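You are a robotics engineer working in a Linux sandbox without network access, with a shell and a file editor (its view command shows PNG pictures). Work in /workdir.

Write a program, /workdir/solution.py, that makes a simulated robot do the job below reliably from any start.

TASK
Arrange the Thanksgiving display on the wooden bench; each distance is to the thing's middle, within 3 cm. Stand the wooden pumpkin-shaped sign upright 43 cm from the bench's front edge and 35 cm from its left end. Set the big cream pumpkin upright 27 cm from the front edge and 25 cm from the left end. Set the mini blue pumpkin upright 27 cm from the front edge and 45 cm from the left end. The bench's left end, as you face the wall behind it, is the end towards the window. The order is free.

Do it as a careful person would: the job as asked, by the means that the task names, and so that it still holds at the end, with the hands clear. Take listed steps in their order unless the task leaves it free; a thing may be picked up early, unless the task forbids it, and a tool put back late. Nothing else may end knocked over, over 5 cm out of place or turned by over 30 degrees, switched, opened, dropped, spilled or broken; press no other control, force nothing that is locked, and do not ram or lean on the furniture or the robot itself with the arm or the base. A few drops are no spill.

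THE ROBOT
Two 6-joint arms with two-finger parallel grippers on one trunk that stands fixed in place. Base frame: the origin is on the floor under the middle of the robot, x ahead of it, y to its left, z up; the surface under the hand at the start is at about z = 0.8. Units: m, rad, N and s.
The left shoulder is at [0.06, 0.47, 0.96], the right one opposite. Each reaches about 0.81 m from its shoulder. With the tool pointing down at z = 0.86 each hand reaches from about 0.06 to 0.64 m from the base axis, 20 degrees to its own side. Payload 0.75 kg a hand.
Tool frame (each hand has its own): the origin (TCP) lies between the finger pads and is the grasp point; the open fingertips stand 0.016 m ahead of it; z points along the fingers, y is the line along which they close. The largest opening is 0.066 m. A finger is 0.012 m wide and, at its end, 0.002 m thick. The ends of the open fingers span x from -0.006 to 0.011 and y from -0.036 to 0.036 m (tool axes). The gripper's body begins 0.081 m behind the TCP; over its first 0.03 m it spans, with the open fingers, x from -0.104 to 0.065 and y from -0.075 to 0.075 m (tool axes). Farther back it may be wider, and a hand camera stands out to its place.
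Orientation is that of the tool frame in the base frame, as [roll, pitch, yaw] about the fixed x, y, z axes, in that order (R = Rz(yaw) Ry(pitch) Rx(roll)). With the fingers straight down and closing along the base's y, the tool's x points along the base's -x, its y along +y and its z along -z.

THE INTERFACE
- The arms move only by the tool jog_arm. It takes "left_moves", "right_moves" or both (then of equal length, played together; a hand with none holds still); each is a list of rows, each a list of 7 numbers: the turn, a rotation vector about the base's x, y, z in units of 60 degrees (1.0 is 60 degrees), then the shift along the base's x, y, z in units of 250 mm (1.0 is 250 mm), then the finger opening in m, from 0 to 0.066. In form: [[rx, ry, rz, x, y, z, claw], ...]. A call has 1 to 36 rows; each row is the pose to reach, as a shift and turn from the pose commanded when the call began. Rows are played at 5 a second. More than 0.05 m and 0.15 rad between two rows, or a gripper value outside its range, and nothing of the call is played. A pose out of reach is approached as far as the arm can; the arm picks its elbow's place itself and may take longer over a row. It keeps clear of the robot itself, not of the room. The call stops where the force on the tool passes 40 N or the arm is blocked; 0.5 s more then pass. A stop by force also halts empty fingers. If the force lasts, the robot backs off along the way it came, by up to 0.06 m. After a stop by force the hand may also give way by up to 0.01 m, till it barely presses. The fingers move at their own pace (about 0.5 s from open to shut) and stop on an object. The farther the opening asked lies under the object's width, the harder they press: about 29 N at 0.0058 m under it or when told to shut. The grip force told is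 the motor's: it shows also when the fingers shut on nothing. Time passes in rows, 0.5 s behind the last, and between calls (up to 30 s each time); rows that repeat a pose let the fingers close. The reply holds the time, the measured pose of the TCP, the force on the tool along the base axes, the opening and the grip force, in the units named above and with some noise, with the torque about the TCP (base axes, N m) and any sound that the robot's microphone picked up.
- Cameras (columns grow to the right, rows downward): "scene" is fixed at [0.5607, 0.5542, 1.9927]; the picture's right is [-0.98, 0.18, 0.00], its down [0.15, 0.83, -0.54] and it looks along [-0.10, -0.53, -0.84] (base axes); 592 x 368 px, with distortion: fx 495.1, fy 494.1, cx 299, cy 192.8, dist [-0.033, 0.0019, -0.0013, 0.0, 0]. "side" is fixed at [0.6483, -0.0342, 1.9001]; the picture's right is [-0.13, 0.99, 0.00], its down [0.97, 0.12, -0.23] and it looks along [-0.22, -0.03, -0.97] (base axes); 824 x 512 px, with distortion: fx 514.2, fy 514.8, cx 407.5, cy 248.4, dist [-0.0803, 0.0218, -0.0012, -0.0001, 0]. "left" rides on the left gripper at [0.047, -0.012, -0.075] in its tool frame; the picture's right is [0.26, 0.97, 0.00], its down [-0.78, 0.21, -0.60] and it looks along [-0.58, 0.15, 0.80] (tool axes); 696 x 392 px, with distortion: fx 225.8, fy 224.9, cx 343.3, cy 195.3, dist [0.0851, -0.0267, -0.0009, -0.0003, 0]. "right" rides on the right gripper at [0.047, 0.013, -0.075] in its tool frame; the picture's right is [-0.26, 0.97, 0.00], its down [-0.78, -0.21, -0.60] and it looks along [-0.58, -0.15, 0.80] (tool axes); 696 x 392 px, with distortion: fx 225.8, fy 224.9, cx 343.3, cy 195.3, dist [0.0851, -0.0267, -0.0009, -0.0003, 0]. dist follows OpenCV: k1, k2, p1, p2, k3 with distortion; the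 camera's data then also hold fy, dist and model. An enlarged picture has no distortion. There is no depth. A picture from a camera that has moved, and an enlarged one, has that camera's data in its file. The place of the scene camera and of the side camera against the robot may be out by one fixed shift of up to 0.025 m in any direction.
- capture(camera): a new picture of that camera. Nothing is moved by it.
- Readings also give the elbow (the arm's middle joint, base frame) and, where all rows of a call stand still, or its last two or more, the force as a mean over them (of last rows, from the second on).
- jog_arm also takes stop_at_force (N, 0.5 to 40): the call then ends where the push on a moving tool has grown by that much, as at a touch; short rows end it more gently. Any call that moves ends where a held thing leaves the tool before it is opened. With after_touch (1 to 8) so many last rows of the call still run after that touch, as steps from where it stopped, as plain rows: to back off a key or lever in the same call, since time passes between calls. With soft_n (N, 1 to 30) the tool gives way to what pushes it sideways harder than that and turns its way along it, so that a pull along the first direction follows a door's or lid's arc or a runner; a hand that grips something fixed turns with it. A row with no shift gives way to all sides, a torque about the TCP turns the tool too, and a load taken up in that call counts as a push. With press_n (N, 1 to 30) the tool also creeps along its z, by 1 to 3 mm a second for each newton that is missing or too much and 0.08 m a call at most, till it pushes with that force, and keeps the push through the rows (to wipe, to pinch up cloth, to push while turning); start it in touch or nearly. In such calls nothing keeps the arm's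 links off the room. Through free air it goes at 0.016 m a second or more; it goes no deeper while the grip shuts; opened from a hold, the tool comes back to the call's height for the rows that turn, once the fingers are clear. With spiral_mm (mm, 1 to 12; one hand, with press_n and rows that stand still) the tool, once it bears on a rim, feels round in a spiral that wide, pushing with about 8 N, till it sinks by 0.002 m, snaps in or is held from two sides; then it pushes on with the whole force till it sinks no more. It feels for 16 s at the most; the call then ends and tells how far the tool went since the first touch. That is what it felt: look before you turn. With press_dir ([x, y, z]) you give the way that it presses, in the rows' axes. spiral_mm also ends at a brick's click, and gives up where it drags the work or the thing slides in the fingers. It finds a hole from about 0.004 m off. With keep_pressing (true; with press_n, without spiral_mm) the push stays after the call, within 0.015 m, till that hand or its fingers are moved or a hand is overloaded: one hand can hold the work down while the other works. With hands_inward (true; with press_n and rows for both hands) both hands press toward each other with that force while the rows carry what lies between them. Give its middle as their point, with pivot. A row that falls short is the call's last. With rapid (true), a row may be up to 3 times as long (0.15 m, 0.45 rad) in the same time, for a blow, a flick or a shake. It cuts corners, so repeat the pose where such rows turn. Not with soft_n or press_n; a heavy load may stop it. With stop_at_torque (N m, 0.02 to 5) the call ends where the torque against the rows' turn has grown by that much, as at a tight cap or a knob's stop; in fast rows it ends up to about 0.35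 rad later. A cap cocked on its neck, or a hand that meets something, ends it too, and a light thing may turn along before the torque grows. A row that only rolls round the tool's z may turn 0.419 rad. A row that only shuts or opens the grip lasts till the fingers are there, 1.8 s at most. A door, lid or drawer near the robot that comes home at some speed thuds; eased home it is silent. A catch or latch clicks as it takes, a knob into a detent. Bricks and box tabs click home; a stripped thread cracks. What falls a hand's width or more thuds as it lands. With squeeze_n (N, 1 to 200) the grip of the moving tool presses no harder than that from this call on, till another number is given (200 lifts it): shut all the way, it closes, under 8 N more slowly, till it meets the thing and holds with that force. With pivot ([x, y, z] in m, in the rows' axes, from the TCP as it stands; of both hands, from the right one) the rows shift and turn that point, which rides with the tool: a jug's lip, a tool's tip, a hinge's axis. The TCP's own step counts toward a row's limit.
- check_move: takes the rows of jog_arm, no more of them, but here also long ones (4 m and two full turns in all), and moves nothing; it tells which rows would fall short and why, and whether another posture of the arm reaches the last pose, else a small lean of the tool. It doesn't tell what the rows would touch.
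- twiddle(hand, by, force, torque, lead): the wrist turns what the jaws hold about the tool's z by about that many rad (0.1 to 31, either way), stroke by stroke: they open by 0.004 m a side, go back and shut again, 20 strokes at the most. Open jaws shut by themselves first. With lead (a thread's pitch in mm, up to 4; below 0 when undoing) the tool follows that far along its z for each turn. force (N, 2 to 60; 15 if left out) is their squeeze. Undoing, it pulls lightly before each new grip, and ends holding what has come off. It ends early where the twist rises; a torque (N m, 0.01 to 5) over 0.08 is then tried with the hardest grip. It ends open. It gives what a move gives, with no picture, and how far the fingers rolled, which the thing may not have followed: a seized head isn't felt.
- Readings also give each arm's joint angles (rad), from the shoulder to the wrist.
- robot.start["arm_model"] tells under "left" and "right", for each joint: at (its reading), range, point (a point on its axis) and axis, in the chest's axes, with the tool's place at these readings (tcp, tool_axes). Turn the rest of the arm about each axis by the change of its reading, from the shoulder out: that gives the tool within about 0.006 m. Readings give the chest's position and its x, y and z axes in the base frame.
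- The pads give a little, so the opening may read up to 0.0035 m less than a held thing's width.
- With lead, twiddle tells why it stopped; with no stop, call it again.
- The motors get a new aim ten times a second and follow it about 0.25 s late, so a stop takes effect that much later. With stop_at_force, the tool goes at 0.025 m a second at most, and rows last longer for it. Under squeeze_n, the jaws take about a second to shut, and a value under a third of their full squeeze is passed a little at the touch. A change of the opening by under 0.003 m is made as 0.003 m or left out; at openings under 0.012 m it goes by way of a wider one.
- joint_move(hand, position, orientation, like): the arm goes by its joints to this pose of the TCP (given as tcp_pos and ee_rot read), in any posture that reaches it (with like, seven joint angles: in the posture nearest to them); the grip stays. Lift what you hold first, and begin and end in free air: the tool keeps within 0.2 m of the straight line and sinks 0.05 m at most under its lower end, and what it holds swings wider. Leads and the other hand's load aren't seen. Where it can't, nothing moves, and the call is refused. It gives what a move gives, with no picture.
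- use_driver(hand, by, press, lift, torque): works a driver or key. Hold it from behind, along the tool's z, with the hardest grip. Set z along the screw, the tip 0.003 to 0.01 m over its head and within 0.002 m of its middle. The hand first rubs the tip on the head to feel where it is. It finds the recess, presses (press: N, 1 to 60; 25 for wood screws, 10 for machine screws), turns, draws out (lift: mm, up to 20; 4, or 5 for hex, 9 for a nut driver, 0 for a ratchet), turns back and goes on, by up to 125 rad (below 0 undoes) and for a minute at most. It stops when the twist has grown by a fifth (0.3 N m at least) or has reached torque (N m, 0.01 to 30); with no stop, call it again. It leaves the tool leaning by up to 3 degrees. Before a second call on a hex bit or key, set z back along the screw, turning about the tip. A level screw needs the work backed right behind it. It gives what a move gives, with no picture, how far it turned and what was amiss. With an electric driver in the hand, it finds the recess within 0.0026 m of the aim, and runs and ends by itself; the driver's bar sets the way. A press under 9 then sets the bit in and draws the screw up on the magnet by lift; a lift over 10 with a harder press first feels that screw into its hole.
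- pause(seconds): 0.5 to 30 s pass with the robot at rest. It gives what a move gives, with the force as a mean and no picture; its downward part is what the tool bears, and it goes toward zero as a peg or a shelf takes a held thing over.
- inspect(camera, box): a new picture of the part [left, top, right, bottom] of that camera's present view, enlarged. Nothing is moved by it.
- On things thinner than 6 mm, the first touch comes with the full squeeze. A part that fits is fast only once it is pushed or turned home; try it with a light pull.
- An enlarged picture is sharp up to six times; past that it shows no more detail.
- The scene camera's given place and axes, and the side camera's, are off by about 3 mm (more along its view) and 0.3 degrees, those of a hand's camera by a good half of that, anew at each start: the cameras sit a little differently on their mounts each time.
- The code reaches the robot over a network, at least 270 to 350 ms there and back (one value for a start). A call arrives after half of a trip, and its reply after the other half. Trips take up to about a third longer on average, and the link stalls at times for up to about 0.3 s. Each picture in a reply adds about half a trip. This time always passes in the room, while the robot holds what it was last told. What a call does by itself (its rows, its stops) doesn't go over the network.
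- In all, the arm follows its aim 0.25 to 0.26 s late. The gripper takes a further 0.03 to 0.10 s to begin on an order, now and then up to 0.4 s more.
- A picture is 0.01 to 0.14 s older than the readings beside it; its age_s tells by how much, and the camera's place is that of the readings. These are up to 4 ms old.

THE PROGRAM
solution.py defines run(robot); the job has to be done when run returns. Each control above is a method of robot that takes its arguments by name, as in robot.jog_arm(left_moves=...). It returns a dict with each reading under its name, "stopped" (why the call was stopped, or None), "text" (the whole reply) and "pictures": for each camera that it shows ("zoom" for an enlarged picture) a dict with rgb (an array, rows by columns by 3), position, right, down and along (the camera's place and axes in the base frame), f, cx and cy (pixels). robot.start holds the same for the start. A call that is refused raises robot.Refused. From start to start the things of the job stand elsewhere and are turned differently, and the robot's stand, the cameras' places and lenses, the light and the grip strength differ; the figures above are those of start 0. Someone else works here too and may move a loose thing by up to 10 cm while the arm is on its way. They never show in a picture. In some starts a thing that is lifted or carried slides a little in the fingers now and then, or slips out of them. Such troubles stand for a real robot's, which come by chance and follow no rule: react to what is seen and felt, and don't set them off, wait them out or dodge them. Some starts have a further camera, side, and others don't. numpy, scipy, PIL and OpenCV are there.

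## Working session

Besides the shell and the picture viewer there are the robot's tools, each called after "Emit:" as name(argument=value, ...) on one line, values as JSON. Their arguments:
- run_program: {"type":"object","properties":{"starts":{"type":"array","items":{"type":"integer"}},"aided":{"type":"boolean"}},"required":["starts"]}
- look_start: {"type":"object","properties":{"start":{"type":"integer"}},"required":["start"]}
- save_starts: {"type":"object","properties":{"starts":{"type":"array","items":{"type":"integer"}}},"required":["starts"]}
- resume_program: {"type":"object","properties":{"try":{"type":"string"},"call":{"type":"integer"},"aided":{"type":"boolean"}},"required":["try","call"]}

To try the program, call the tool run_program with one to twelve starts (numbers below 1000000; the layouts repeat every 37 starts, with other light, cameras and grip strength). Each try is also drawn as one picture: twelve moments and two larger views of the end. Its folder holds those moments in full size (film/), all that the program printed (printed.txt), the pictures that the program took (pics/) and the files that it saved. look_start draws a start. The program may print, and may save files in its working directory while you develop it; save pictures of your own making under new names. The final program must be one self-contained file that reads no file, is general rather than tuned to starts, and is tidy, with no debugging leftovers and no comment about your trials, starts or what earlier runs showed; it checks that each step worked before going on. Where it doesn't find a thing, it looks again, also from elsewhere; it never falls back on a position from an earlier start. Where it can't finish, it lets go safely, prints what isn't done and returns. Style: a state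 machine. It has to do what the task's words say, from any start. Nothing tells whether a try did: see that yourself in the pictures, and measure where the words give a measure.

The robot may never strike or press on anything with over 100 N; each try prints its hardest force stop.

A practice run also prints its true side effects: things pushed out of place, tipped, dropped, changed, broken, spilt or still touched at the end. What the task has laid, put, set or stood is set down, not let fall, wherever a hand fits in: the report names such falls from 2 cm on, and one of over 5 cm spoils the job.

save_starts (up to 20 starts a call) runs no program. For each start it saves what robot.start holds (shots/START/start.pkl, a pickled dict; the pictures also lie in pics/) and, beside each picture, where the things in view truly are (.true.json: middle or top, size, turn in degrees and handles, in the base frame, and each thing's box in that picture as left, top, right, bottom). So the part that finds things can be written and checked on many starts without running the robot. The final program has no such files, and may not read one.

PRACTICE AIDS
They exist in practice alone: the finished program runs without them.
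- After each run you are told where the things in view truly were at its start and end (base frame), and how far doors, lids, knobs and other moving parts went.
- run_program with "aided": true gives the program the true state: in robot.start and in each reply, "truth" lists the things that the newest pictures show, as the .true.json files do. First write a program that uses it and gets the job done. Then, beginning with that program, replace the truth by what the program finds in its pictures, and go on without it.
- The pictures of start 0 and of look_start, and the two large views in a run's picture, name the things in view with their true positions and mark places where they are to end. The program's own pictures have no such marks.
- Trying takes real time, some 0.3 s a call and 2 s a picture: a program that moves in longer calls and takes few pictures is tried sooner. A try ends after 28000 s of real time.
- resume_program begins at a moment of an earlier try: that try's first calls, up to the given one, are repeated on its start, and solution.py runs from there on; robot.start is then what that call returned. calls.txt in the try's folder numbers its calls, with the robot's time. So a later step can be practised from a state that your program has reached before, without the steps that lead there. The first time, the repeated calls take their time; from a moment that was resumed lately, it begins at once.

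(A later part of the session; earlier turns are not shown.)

View /workdir/pics/z.png

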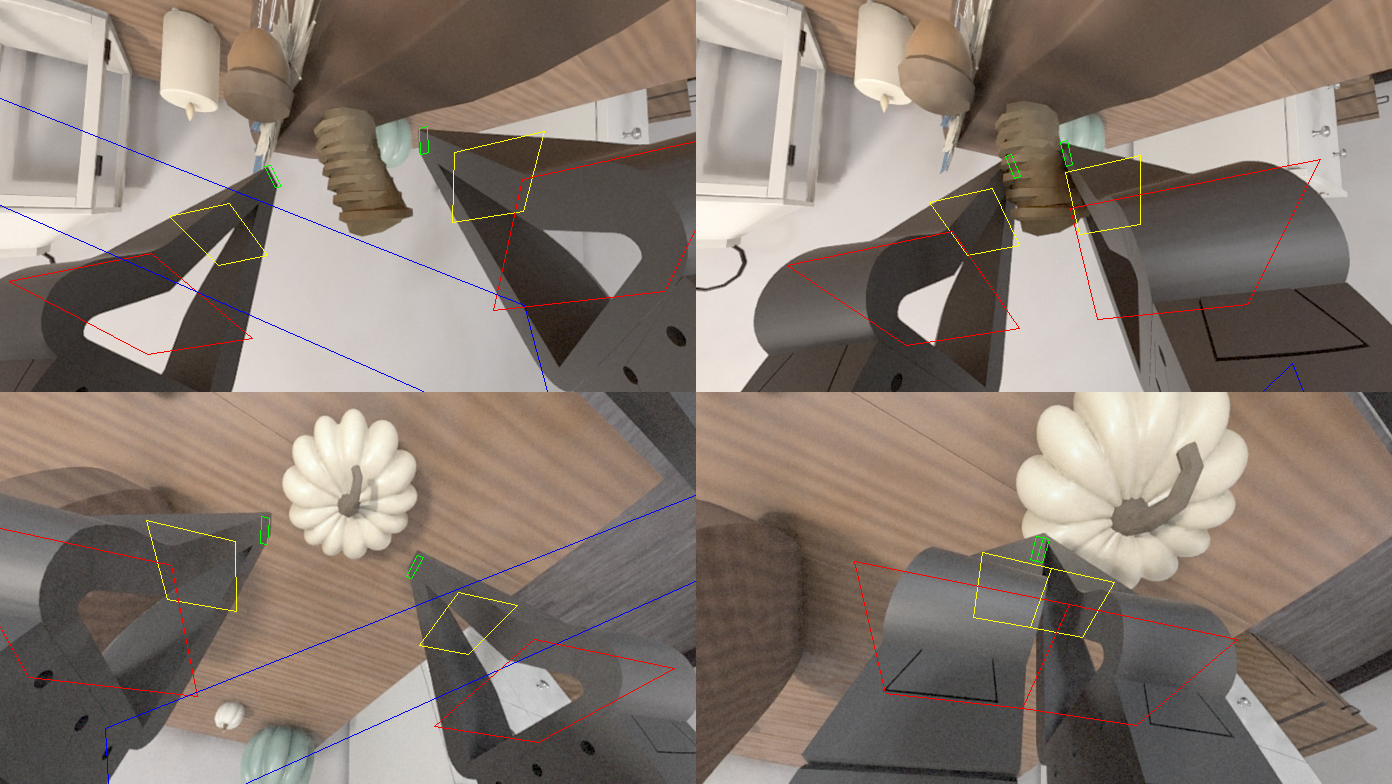

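```bash
cd /workdir && ls -la . src dev runs | head -100 && cat src/a_head.py src/b_shapes.py
```

```text
.:
total 48
drwxr-xr-x  8 agent agent 4096 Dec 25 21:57 .
drwxr-xr-x 22 root  root  4096 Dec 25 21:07 ..
drwxr-xr-x  2 agent agent 4096 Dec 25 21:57 dev
-rw-r--r--  1 agent agent  813 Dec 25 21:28 mont.py
drwxr-xr-x  2 agent agent 4096 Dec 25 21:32 pics
drwxr-xr-x 16 agent agent 4096 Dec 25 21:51 runs
drwxr-xr-x 62 agent agent 4096 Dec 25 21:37 shots
-rw-r--r--  1 agent agent 4412 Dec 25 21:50 solution.py
drwxr-xr-x  2 agent agent 4096 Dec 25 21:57 src
drwxr-xr-x  3 agent agent 4096 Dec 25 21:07 start0
-rw-r--r--  1 agent agent  617 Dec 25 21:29 tab.py

dev:
total 60292
drwxr-xr-x 2 agent agent     4096 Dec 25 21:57 .
drwxr-xr-x 8 agent agent     4096 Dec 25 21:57 ..
-rw-r--r-- 1 agent agent      714 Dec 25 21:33 camerr.py
-rw-r--r-- 1 agent agent     1659 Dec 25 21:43 col.py
-rw-r--r-- 1 agent agent      777 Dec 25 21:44 col2.py
-rw-r--r-- 1 agent agent      471 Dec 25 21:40 e1.py
-rw-r--r-- 1 agent agent     2580 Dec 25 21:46 e2.py
-rw-r--r-- 1 agent agent     1344 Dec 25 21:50 e3.py
-rw-r--r-- 1 agent agent      937 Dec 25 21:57 fing.py
-rw-r--r-- 1 agent agent     2422 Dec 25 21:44 fitshape.py
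-rw-r--r-- 1 agent agent     1656 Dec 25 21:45 fitstem.py
-rw-r--r-- 1 agent agent     1446 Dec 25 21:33 geo.py
-rw-r--r-- 1 agent agent     1007 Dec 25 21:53 kin.py
-rw-r--r-- 1 agent agent     3051 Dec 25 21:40 mot.py
-rw-r--r-- 1 agent agent     1216 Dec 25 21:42 rect.py
-rw-r--r-- 1 agent agent 61665206 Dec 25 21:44 shape.pkl
-rw-r--r-- 1 agent agent      452 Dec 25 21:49 sheet.py
-rw-r--r-- 1 agent agent     1408 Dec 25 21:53 sysid.py

runs:
total 64
drwxr-xr-x 16 agent agent 4096 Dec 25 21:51 .
drwxr-xr-x  8 agent agent 4096 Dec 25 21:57 ..
drwxr-xr-x  4 agent agent 4096 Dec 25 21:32 003_start10
drwxr-xr-x  4 agent agent 4096 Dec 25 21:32 003_start6
drwxr-xr-x  4 agent agent 4096 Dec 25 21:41 005_start10
drwxr-xr-x  4 agent agent 4096 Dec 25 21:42 005_start15
drwxr-xr-x  4 agent agent 4096 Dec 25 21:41 005_start2
drwxr-xr-x  4 agent agent 4096 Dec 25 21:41 005_start20
drwxr-xr-x  4 agent agent 4096 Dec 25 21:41 005_start7
drwxr-xr-x  4 agent agent 4096 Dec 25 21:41 005_start8
drwxr-xr-x  4 agent agent 4096 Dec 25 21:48 006_start0
drwxr-xr-x  4 agent agent 4096 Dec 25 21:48 006_start14
drwxr-xr-x  4 agent agent 4096 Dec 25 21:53 007_start0
drwxr-xr-x  4 agent agent 4096 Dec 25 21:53 007_start11
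drwxr-xr-x  4 agent agent 4096 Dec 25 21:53 007_start14
drwxr-xr-x  4 agent agent 4096 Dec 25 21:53 007_start5

src:
total 20
drwxr-xr-x 2 agent agent 4096 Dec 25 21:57 .
drwxr-xr-x 8 agent agent 4096 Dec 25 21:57 ..
-rw-r--r-- 1 agent agent 4293 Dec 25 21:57 a_head.py
-rw-r--r-- 1 agent agent 3258 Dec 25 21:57 b_shapes.py
"""Arranges the Thanksgiving display: a wooden sign and two pumpkins on the bench.

The bench's edges and the three things are found by fitting their outlines in the
pictures. Each thing is then picked up under the hand camera's guidance, carried low
over the bench, set down by feel and measured again. A thing that one arm cannot bring
all the way is set down in between for the other arm. `Job` is the state machine.
"""
import copy
from dataclasses import dataclass, field

import cv2
import numpy as np
from scipy.spatial.transform import Rotation, Slerp

# Where each thing's middle belongs: metres from the bench's front edge and its left end.
PLACES = {
    "cream pumpkin": (0.27, 0.25),
    "wooden sign": (0.43, 0.35),
    "mini pumpkin": (0.27, 0.45),
}
TOLERANCE = 0.03
TOP = 0.8  # height of the bench top
OPEN = 0.066  # largest opening of the fingers
UP = np.array([0.0, 0.0, 1.0])


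# ---------------------------------------------------------------------------- geometry

def unit(v):
    return v / np.maximum(np.linalg.norm(v, axis=-1, keepdims=True), 1e-12)


def wrap(angle):
    return (angle + np.pi) % (2 * np.pi) - np.pi


def ramp(value, low, high):
    return np.clip((value - low) / (high - low), 0, 1)


def turned(vector):
    return Rotation.from_rotvec(vector).as_matrix()


def grid(*axes):
    return np.stack(np.meshgrid(*axes, indexing="ij"), -1).reshape(-1, len(axes))


@dataclass
class Pose:
    """A place and its axes (as columns); both may carry leading batch dimensions."""
    place: np.ndarray
    axes: np.ndarray

    @staticmethod
    def standing(x, y, yaw):
        x, y, yaw = np.broadcast_arrays(x, y, yaw)
        axes = turned(yaw.reshape(-1, 1) * UP).reshape(yaw.shape + (3, 3))
        return Pose(np.stack([x, y, np.full(x.shape, TOP)], -1), axes)

    @staticmethod
    def pointing(place, azimuth, pitch):
        """A tool pose with the fingers pitched down from level and closing level."""
        a, p = np.broadcast_arrays(np.radians(azimuth), np.radians(pitch))
        z = np.stack([np.cos(a) * np.cos(p), np.sin(a) * np.cos(p), -np.sin(p)], -1)
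        y = np.stack([-np.sin(a), np.cos(a), 0 * a], -1)
        return Pose(place + 0 * z, np.stack([np.cross(y, z), y, z], -1))

    def __getitem__(self, index):
        return Pose(self.place[index], self.axes[index])

    def __matmul__(self, other):
        return Pose(self.place + (self.axes @ other.place[..., None])[..., 0], self.axes @ other.axes)

    def inverse(self):
        axes = np.swapaxes(self.axes, -1, -2)
        return Pose(-(axes @ self.place[..., None])[..., 0], axes)

    def outer(self, points):
        return self.place[..., None, :] + points @ np.swapaxes(self.axes, -1, -2)

    def inner(self, points):
        return (points - self.place) @ self.axes

    def shifted(self, shift):
        return Pose(self.place + shift, self.axes)

    def backed(self, distance):
        return self.shifted(-distance * self.axes[..., 2])

    def towards(self, other, count):
        """Evenly spaced poses from this one to the other."""
        t = np.linspace(0, 1, count)
        ends = Rotation.from_matrix(np.array([self.axes, other.axes]))
        return Pose(self.place + t[:, None] * (other.place - self.place), Slerp([0, 1], ends)(t).as_matrix())

    @property
    def yaw(self):
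        return np.arctan2(self.axes[..., 1, 0], self.axes[..., 0, 0])

    @property
    def tilt(self):
        return np.arccos(np.clip(self.axes[..., 2, 2], -1, 1))


def tube(nodes):
    """Points on circles around a chain of (x, y, z, radius) nodes."""
    nodes = np.array(nodes)
    along = unit(np.gradient(nodes[:, :3], axis=0))
    first = unit(np.cross(along, [0.1, 1.0, 0.0]))
    second = np.cross(along, first)
    angle = np.linspace(0, 2 * np.pi, 24, endpoint=False)[:, None, None]
    return (nodes[:, :3] + nodes[:, 3:] * (np.cos(angle) * first + np.sin(angle) * second)).reshape(-1, 3)


def distance_to_balls(points, balls):
    return (np.linalg.norm(points[..., None, :] - balls[:, :3], axis=-1) - balls[:, 3]).min(-1)


def rounded_box(a, b, radius):
    """Signed distance to a rounded rectangle, given the excess over its core on both axes."""
    return np.hypot(np.maximum(a, 0), np.maximum(b, 0)) + np.minimum(np.maximum(a, b), 0) - radius


# ------------------------------------------------------------------------------ shapes
# Each shape has its origin under its middle. Its parts are convex point sets, each with
# the picture channel that is higher inside the part's outline than outside of it.

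class Pumpkin:
    """A ring of lobes with a stem that leans or curls towards x."""

    def __init__(self, ring, lobe, half, stem, colour):
        self.ring, self.lobe, self.half, self.colour = ring, lobe, half, colour
        self.stem = np.array(stem)
        self.middle = np.array([0.0, 0.0, half])
        self.mark, self.mark_radius = self.middle, (ring + lobe + half) / 2
        up, around = grid(np.radians(np.arange(-90, 91, 10)), np.radians(np.arange(0, 360, 8))).T
        radius = ring + lobe * np.cos(up)
        body = np.c_[radius * np.cos(around), radius * np.sin(around), half * (1 + np.sin(up))]
        self.skin = body[::11]
        self.parts = [("body", colour + " edge", body)]
        self.parts += [("stem", colour + " stem", tube(stem[i:i + 2])) for i in range(len(stem) - 1)]

    def distance(self, points):
        core = self.ring + self.lobe - self.half
        body = rounded_box(np.hypot(points[..., 0], points[..., 1]) - core,
                           np.abs(points[..., 2] - self.half), self.half)
        return np.minimum(body, distance_to_balls(points, self.stem))


class Sign:
    """A pumpkin-shaped slab along x, with a twine stem and a spray of leaves on its -y face."""
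    colour = "twine"
    half_thickness = 0.019
    rim = np.array([(0.05, 0.2), (0.07, 0.198), (0.09, 0.192), (0.11, 0.18), (0.127, 0.16), (0.137, 0.135),
                    (0.14, 0.1), (0.139, 0.07), (0.134, 0.045), (0.123, 0.025), (0.11, 0.012), (0.095, 0.003),
                    (0.08, 0.0)])
    stem = np.array([(0.0, 0.0, 0.198, 0.013), (-0.016, 0.0, 0.239, 0.013)])
    spray = np.array([(0.03, -0.033, 0.185, 0.018), (0.06, -0.022, 0.2, 0.014), (0.085, -0.022, 0.2, 0.014)])
    middle = np.array([0.0, -0.009, 0.12])
    mark, mark_radius = stem[:, :3].mean(0), 0.016

    def __init__(self):
        rim = np.vstack([self.rim, self.rim * [-1, 1]])
        faces = [np.insert(rim, 1, side * self.half_thickness, axis=1) for side in (-1, 1)]
        self.skin = np.vstack(faces + [face * [0.5, 1, 1] for face in faces] + [self.spray[:, :3] - [0, 0.012, 0]])
        self.parts = [("body", "any edge", np.vstack(faces)), ("stem", "twine", tube(self.stem))]
        self.parts += [("face", "dark", face) for face in faces]

    def distance(self, points):
        profile = rounded_box(np.abs(points[..., 0]) - 0.075, np.abs(points[..., 2] - 0.1) - 0.035, 0.065)
        slab = rounded_box(profile, np.abs(points[..., 1]) - self.half_thickness, 0)
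        return np.minimum(slab, distance_to_balls(points, np.vstack([self.stem, self.spray])))


SHAPES = {
    "cream pumpkin": Pumpkin(0.025, 0.0365, 0.043, colour="cream", stem=[
        (0.0, 0.0, 0.079, 0.0095), (0.005, 0.0, 0.096, 0.006), (0.014, -0.001, 0.104, 0.0043),
        (0.025, -0.001, 0.107, 0.0035), (0.033, 0.001, 0.102, 0.0027)]),
    "wooden sign": Sign(),
    "mini pumpkin": Pumpkin(0.011, 0.0175, 0.0235, colour="blue", stem=[
        (0.0, 0.0, 0.043, 0.005), (0.004, 0.0, 0.057, 0.0035)]),
}
```

```bash
cd /workdir && cat dev/geo.py dev/kin.py dev/mot.py dev/sheet.py mont.py; nproc; free -g; python3 -c "import numpy, scipy, cv2; print(numpy.__version__, scipy.__version__, cv2.__version__)"
```

```text
import numpy as np, cv2, pickle, json, glob
from scipy.spatial.transform import Rotation as Rot
class Cam:
    def __init__(s,p):
        s.rgb=p.get('rgb'); s.pos=np.array(p['position'],float)
        R=np.array([p['right'],p['down'],p['along']],float).T
        u,_,vt=np.linalg.svd(R); s.R=u@vt
        s.K=np.array([[p['f'],0,p['cx']],[0,p.get('fy',p['f']),p['cy']],[0,0,1.]])
        s.dist=np.array(p.get('dist',np.zeros(5)),float)
    def proj(s,X):
        X=np.asarray(X,float); c=(X-s.pos)@s.R
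        x=c[...,0]/c[...,2]; y=c[...,1]/c[...,2]; k1,k2,p1,p2,k3=s.dist
        r2=x*x+y*y; g=1+k1*r2+k2*r2*r2
        xd=x*g+2*p1*x*y+p2*(r2+2*x*x); yd=y*g+p1*(r2+2*y*y)+2*p2*x*y
        return np.stack([s.K[0,0]*xd+s.K[0,2],s.K[1,1]*yd+s.K[1,2]],-1)
    def ray(s,uv):
        uv=np.asarray(uv,float); n=cv2.undistortPointsIter(uv.reshape(-1,1,2),s.K,s.dist,None,None,(3,30,1e-8)).reshape(uv.shape)
        d=np.concatenate([n,np.ones(n.shape[:-1]+(1,))],-1)@s.R.T
        return d/np.linalg.norm(d,axis=-1,keepdims=True)
    def plane(s,uv,z):
        d=s.ray(uv); return s.pos+d*((z-s.pos[2])/d[...,2])[...,None]
def load(i):
    s=pickle.load(open(f'/workdir/shots/{i}/start.pkl','rb')); T={}; B={}
    for c in s['pictures']:
        B[c]={}
        for t in json.load(open(f'/workdir/shots/{i}/pics/000_{c}.true.json'))['things']:
            k=t['name'].split()[0]; T[k]=t
            if 'box' in t: B[c][k]=t['box']
    return s,T,B
import numpy as np
from scipy.spatial.transform import Rotation as Rot
L1,L2,L3=0.30594,0.3,0.1998
SH={'left':np.array([.06,.47,.96]),'right':np.array([.06,-.47,.96])}
def ik(S,p,R):
    z=R[:,2]; d=p-L3*z-S; D=np.linalg.norm(d); az=np.arctan2(d[1],d[0]); el=np.arcsin(d[2]/D)
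    a=np.arccos(np.clip((L1*L1+D*D-L2*L2)/(2*L1*D),-1,1)); bend=np.pi-np.arccos(np.clip((L1*L1+L2*L2-D*D)/(2*L1*L2),-1,1))
    F=Rot.from_euler('ZY',[az,bend-el-a]).as_matrix()
    M=F.T@np.array([z,R[:,1],-R[:,0]]).T
    w=Rot.from_matrix(M).as_euler('XYX')
    return np.r_[az,-(el+a),bend,w]
def fk(S,q):
    U=Rot.from_euler('ZY',q[:2]).as_matrix(); F=Rot.from_euler('ZY',[q[0],q[1]+q[2]]).as_matrix()
    M=F@Rot.from_euler('XYX',q[3:]).as_matrix()
    return S+L1*U[:,0]+L2*F[:,0]+L3*M[:,0], np.array([-M[:,2],M[:,1],M[:,0]]).T
def jac(S,q):
    p,R=fk(S,q); J=np.zeros((6,6))
    for j in range(6):
        p2,R2=fk(S,q+1e-5*np.eye(6)[j]); J[:3,j]=(p2-p)/1e-5; J[3:,j]=Rot.from_matrix(R2@R.T).as_rotvec()/1e-5
    return J
import numpy as np, cv2, pickle
from scipy.spatial.transform import Rotation as Rot
np.set_printoptions(precision=4,suppress=True,linewidth=200)
def tool(a,p):
    a,p=np.radians(a),np.radians(p)
    z=np.array([np.cos(a)*np.cos(p),np.sin(a)*np.cos(p),-np.sin(p)]); y=np.array([-np.sin(a),np.cos(a),0])
    return np.array([np.cross(y,z),y,z]).T
class Arm:
    def __init__(s,bot,h):
        s.bot,s.h=bot,h; s.claw=0.066; s.cp,s.cR=s.pose()
    def pose(s):
        r=s.bot.last; return np.array(r[s.h+'_tcp_pos']),Rot.from_euler('xyz',r[s.h+'_ee_rot']).as_matrix()
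    def cmd(s,p,R,claw=None,v=0.03,hold=0,**kw):
        if claw is not None: s.claw=claw
        d=np.array(p)-s.cp; rv=Rot.from_matrix(R@s.cR.T).as_rotvec()
        n=int(min(36-hold,max(1,np.ceil(1.5*max(np.linalg.norm(d)/v,np.linalg.norm(rv)/0.14)))))
        t=np.arange(1,n+1)/n; t=3*t*t-2*t**3
        rows=[[*(rv*k/np.radians(60)),*(d*k/0.25),s.claw] for k in list(t)+[1]*hold]
        r=s.bot.call('jog_arm',**{s.h+'_moves':[[float(x) for x in w] for w in rows]},**kw)
        s.cp,s.cR=np.array(p,float),R
        P,Q=s.pose()
        print(s.h,'t',r['time_s'],'cmd',s.cp,'err mm',((P-s.cp)*1e3).round(1),'deg',np.degrees(Rot.from_matrix(Q@R.T).as_rotvec()).round(1),'F',r[s.h+'_wrist_force'],'w',r[s.h+'_grip_width'],r[s.h+'_finger_force'],r[s.h+'_joint angles'],r['stopped'], [l for l in r['text'].split('\n') if not l.startswith(('left','right','chest','time'))])
        if r['stopped']: s.cp,s.cR=P,Q
        return r
    def go(s,p,R,n=1,**kw):
        s.cmd(p,R,**kw)
        for i in range(n): s.fix(p,R)
    def fix(s,p,R,**kw):
        P,Q=s.pose(); s.cmd(s.cp+p-P,R@Q.T@s.cR,**kw)
class Bot:
    def __init__(s,robot):
        s.r=robot; s.last=robot.start; s.truth=robot.start.get('truth'); s.log=[]; s.pics=dict(robot.start['pictures'])
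        s.left=Arm(s,'left'); s.right=Arm(s,'right')
    def call(s,name,**kw):
        r=getattr(s.r,name)(**kw)
        if 'left_tcp_pos' in r: s.last=r
        if r.get('truth'): s.truth=r['truth']
        return r
    def T(s,k): return [t for t in s.truth if t['name'].startswith(k)][0]
    def shot(s,cam,tag=''):
        r=s.call('capture',camera=cam); p=r['pictures'][cam]; s.pics[cam]=p
        s.log.append(dict(tag=tag,cam=cam,pic=p,truth=r.get('truth'),last={k:v for k,v in s.last.items() if k not in('pictures','truth')})); return p
    def zoom(s,cam,c,rad,tag=''):
        p=s.pics[cam]; d=np.asarray(c,float)-p['position']; H,W=p['rgb'].shape[:2]
        u=p['cx']+p['f']*d@p['right']/(d@p['along']); v=p['cy']+p['f']*d@p['down']/(d@p['along']); k=p['f']*rad/np.linalg.norm(d)
        box=[int(np.clip(u-k,0,W)),int(np.clip(v-k,0,H)),int(np.clip(u+k,0,W)),int(np.clip(v+k,0,H))]
        try: r=s.call('inspect',camera=cam,box=box)
        except s.r.Refused as e: print('refused',e); return
        s.log.append(dict(tag=tag,cam=cam,pic=r['pictures']['zoom'],truth=r.get('truth'),last={k:v for k,v in s.last.items() if k not in('pictures','truth')}))
    def save(s): pickle.dump(s.log,open('log.pkl','wb'))
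import pickle,cv2,numpy as np,sys,re
sys.path.insert(0,'/workdir')
from mont import mont
pat=sys.argv[1]; ims=[]
for d in sys.argv[4:]:
    for z in pickle.load(open(f'/workdir/runs/{d}/log.pkl','rb')):
        t=z['cam']+' '+z['tag']
        if re.search(pat,t):
            im=z['pic']['rgb'][...,::-1].copy(); cv2.putText(im,t,(5,22),0,.7,(0,255,255),2); ims.append(im)
cv2.imwrite('/workdir/pics/z.png',mont(ims,int(sys.argv[2]),int(sys.argv[3])))
import pickle, numpy as np, cv2, sys
def mont(ims, cols, w=None):
    h0,w0=ims[0].shape[:2]
    w=w or w0; h=int(h0*w/w0)
    ims=[cv2.resize(i,(w,h),interpolation=cv2.INTER_AREA) for i in ims]
    while len(ims)%cols: ims.append(np.zeros_like(ims[0]))
    return np.vstack([np.hstack(ims[i:i+cols]) for i in range(0,len(ims),cols)])
if __name__=='__main__':
  for cam in ['scene','side','left','right']:
    for k,rg in enumerate([range(0,12),range(12,24),range(24,37)]):
        ims=[]
        for i in rg:
            s=pickle.load(open(f'shots/{i}/start.pkl','rb'))
            if cam in s['pictures']:
                im=s['pictures'][cam]['rgb'][...,::-1].copy()
                cv2.putText(im,str(i),(5,25),0,0.9,(0,255,255),2); ims.append(im)
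        cv2.imwrite(f'pics/m_{cam}_{k}.png',mont(ims,3,592))
2
               total        used        free      shared  buff/cache   available
Mem:               3           0           3           0           0           3
Swap:              0           0           0
2.3.5 1.16.1 4.12.0
```

```bash
cd /workdir && cat dev/e3.py dev/e2.py dev/sysid.py; ls start0/pics; ls runs/006_start0 runs/006_start0/*/ | head -50
```

```text
SH={'left':np.array([.06,.47,.96]),'right':np.array([.06,-.47,.96])}
def run(robot):
    b=Bot(robot); rng=np.random.default_rng(1); log=[]
    b.left.go([0.30,0.52,1.12],tool(0,90),n=0,v=.045)
    b.right.go([0.30,-0.60,1.12],tool(0,90),n=0,v=.045)
    for arm,sg in ((b.left,-1),(b.right,1)):
        for D,az,dz,a,p in ((.45,20,.30,10,80),(.50,35,.27,30,45),(.55,40,.25,35,30),(.575,40,.25,45,30),(.4,5,.12,30,85)):
            az,a=az*sg,a*sg
            if dz<.2: az=-8 if sg>0 else 12
            r=np.sqrt(D*D-dz*dz); W=SH[arm.h]+[r*np.cos(np.radians(az)),r*np.sin(np.radians(az)),dz]
            R=tool(a,p); P=W+.2*R[:,2]
            if dz<.2: arm.cmd([P[0],P[1],1.12],R,v=.045)
            for i in range(9):
                d=rng.uniform(-1,1,3)*.018*(i>0); rv=rng.uniform(-1,1,3)*.05*(i>0)
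                r=arm.cmd(P+d,Rot.from_rotvec(rv).as_matrix()@R,v=.02 if i else .04)
                log.append(dict(h=arm.h,cp=arm.cp,cR=arm.cR,r={k:v for k,v in r.items() if k not in('pictures','truth')}))
                if i==8:
                    r=b.call('pause',seconds=4); log.append(dict(h=arm.h,cp=arm.cp,cR=arm.cR,r={k:v for k,v in r.items() if k not in('pictures','truth')}))
        arm.cmd([.3,-sg*.56,1.12],tool(0,90),v=.045)
    pickle.dump((log,{k:v for k,v in robot.start.items() if k!='pictures'}),open('sysid.pkl','wb'))
SH={'left':np.array([.06,.47,.96]),'right':np.array([.06,-.47,.96])}
def show(b,k,tag):
    t=b.T(k); print('   TRUTH',tag,k,t['centre'],'yaw',t['yaw'],'tilt',t['tilt'],t['foot_top_z'])
def pick_place(b,arm,k,G,R,G2,R2,claw):
    z=R[:,2]; up=np.array([0,0,1.])
    pre=G-0.09*z
    arm.cmd(np.r_[pre[:2]*.7+arm.cp[:2]*.3,max(1.10,pre[2])],R,claw=0.066,v=.045)
    arm.go(pre,R,n=0); b.shot(arm.h,k+' 9')
    arm.go(G-0.045*z,R,n=0,v=.02); b.shot(arm.h,k+' 4')
    P,Q=arm.pose(); arm.cmd(arm.cp+G-P,R,v=.015); b.shot(arm.h,k+' 0'); show(b,k,'in')
    arm.cmd(arm.cp,R,claw=claw,hold=4); b.shot(arm.h,k+' shut'); show(b,k,'shut')
    z0=arm.pose()[0][2]; c0=arm.cp.copy()
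    arm.cmd(arm.cp+0.035*up,R,v=.012); b.shot(arm.h,k+' up'); b.shot('scene',k+' up'); show(b,k,'up')
    arm.cmd(arm.cp+G2-G,R2,v=.02); b.shot(arm.h,k+' over');  b.shot('scene',k+' over'); show(b,k,'over')
    for i in range(4):
        arm.cmd(arm.cp-0.011*up,R2,v=.008); b.shot(arm.h,k+f' down{i}'); show(b,k,'down')
    arm.cmd(arm.cp,R2,claw=0.066,hold=2); b.shot(arm.h,k+' open'); show(b,k,'open')
    arm.cmd(arm.cp-0.08*R2[:,2],R2,v=.02); b.shot('scene',k+' away'); show(b,k,'away')
    arm.cmd(np.r_[arm.cp[:2]*.7+SH[arm.h][:2]*.3,1.12],R2,v=.045)
    arm.cmd([0.3,.52 if arm.h=='left' else -.6,1.1],tool(0,90),v=.045)
def run(robot):
    b=Bot(robot); L=b.T('decorating')['centre'][1]+1.01
    T={k:b.T(k) for k in ('wooden','cream','mini')}
    b.left.go([0.30,0.52,1.10],tool(0,90),n=0,v=.045)
    b.right.go([0.30,-0.60,1.10],tool(0,90),n=0,v=.045)
    b.shot('scene','full'); b.shot('side','full')
    c=np.array(T['cream']['centre']); phi=T['cream']['yaw']+90
    h='left' if c[1]>0 else 'right'; arm=getattr(b,h); d=c-SH[h]; rad=np.degrees(np.arctan2(d[1],d[0]))
    a=rad+(phi-rad+90)%180-90; p=90 if abs(a-rad)>35 else 55
    G=np.array([c[0]+.004*np.cos(np.radians(phi)),c[1]+.004*np.sin(np.radians(phi)),.905 if p==90 else .903])
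    print('CREAM',h,a,p,phi)
    pick_place(b,arm,'cream',G,tool(a,p),np.array([.33,.2 if h=='left' else .02,G[2]]),tool(a+10,p),0)
    c=np.array(T['wooden']['centre']); ax=np.array([-.37,0,.93])
    G=np.array([c[0]-.011,c[1]+.013,1.024]); R=tool(32,40); y=np.cross(ax,R[:,2]); y/=np.linalg.norm(y); R=np.array([np.cross(y,R[:,2]),y,R[:,2]]).T
    print('SIGN')
    pick_place(b,b.right,'wooden',G,R,np.array([.60,-.02,1.024]),Rot.from_euler('z',5,degrees=True).as_matrix()@R,0)
    c=np.array(T['mini']['centre']); G=np.r_[c[:2],.83]
    print('MINI')
    pick_place(b,b.right,'mini',G,tool(45,65),np.array([.43,-.16,.83]),tool(45,65),0.045)
    b.save()
from kin import *
import pickle,cv2
np.set_printoptions(precision=3,suppress=True,linewidth=200)
W=280; ims=[]
for d in (0,5,11,14):
    log,st=pickle.load(open(f'../runs/007_start{d}/sysid.pkl','rb'))
    for h in ('left','right'):
        Ls=[l for l in log if l['h']==h]; S=SH[h]
        qc=np.array([ik(S,l['cp'],l['cR']) for l in Ls])
        qm=np.array([ik(S,np.array(l['r'][h+'_tcp_pos']),Rot.from_euler('xyz',l['r'][h+'_ee_rot']).as_matrix()) for l in Ls])
        tau=np.array([jac(S,q).T@np.r_[l['r'][h+'_wrist_force'],l['r'][h+'_ft_torque']] for q,l in zip(qm,Ls)])
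        e=qc-qm; dq=np.diff(qm,axis=0,prepend=qm[:1]); grp=np.arange(len(Ls))//10; k=np.arange(len(Ls))%10
        out=[]
        for j in range(6):
            ok=(abs(dq[:,j])>.008)&(k>0)&(k<9)
            A=np.c_[np.sign(dq[:,j]),np.eye(5)[grp]]; x=np.linalg.lstsq(A[ok],e[ok,j],rcond=None)[0]; r=e[ok,j]-A[ok]@x
            A2=np.c_[tau[:,j],np.eye(5)[grp]]; x2=np.linalg.lstsq(A2,e[:,j],rcond=None)[0]; r2=e[:,j]-A2@x2
            print(d,h,j,'f %.4f'%x[0],'b',x[1:],'res %.4f'%r.std(),' 1/kp %.4f res %.4f'%(x2[0],r2.std()),'creep',(e[k==9,j]-e[k==8,j]))
        print('   F max by group',[round(max(np.linalg.norm(l['r'][h+'_wrist_force']) for l,g in zip(Ls,grp) if g==i)) for i in range(5)], qm[5], Ls[5]['r'][h+'_joint angles'])
        if d==0 and h=='right':
            for i in range(10,30): print(dq[i],e[i],tau[i])
000_left.json
000_left.png
000_right.json
000_right.png
000_scene.json
000_scene.png
000_side.json
000_side.png
runs/006_start0:
calls.txt
film
film.png
log.pkl
pics
printed.txt
solution.py

runs/006_start0/film/:
00_0s.png
01_6s.png
02_24s.png
03_31s.png
04_44s.png
05_60s.png
06_75s.png
07_82s.png
08_96s.png
09_107s.png
10_124s.png
11_136s.png

runs/006_start0/pics/:
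000_left.json
000_left.png
000_right.json
000_right.png
000_scene.json
000_scene.png
000_side.json
000_side.png
004_scene.json
004_scene.png
005_side.json
005_side.png
009_right.json
009_right.png
011_right.json
011_right.png
014_right.json
014_right.png
017_right.json
017_right.png
019_right.json
019_right.png
020_scene.json
020_scene.png
022_right.json
022_right.png
```

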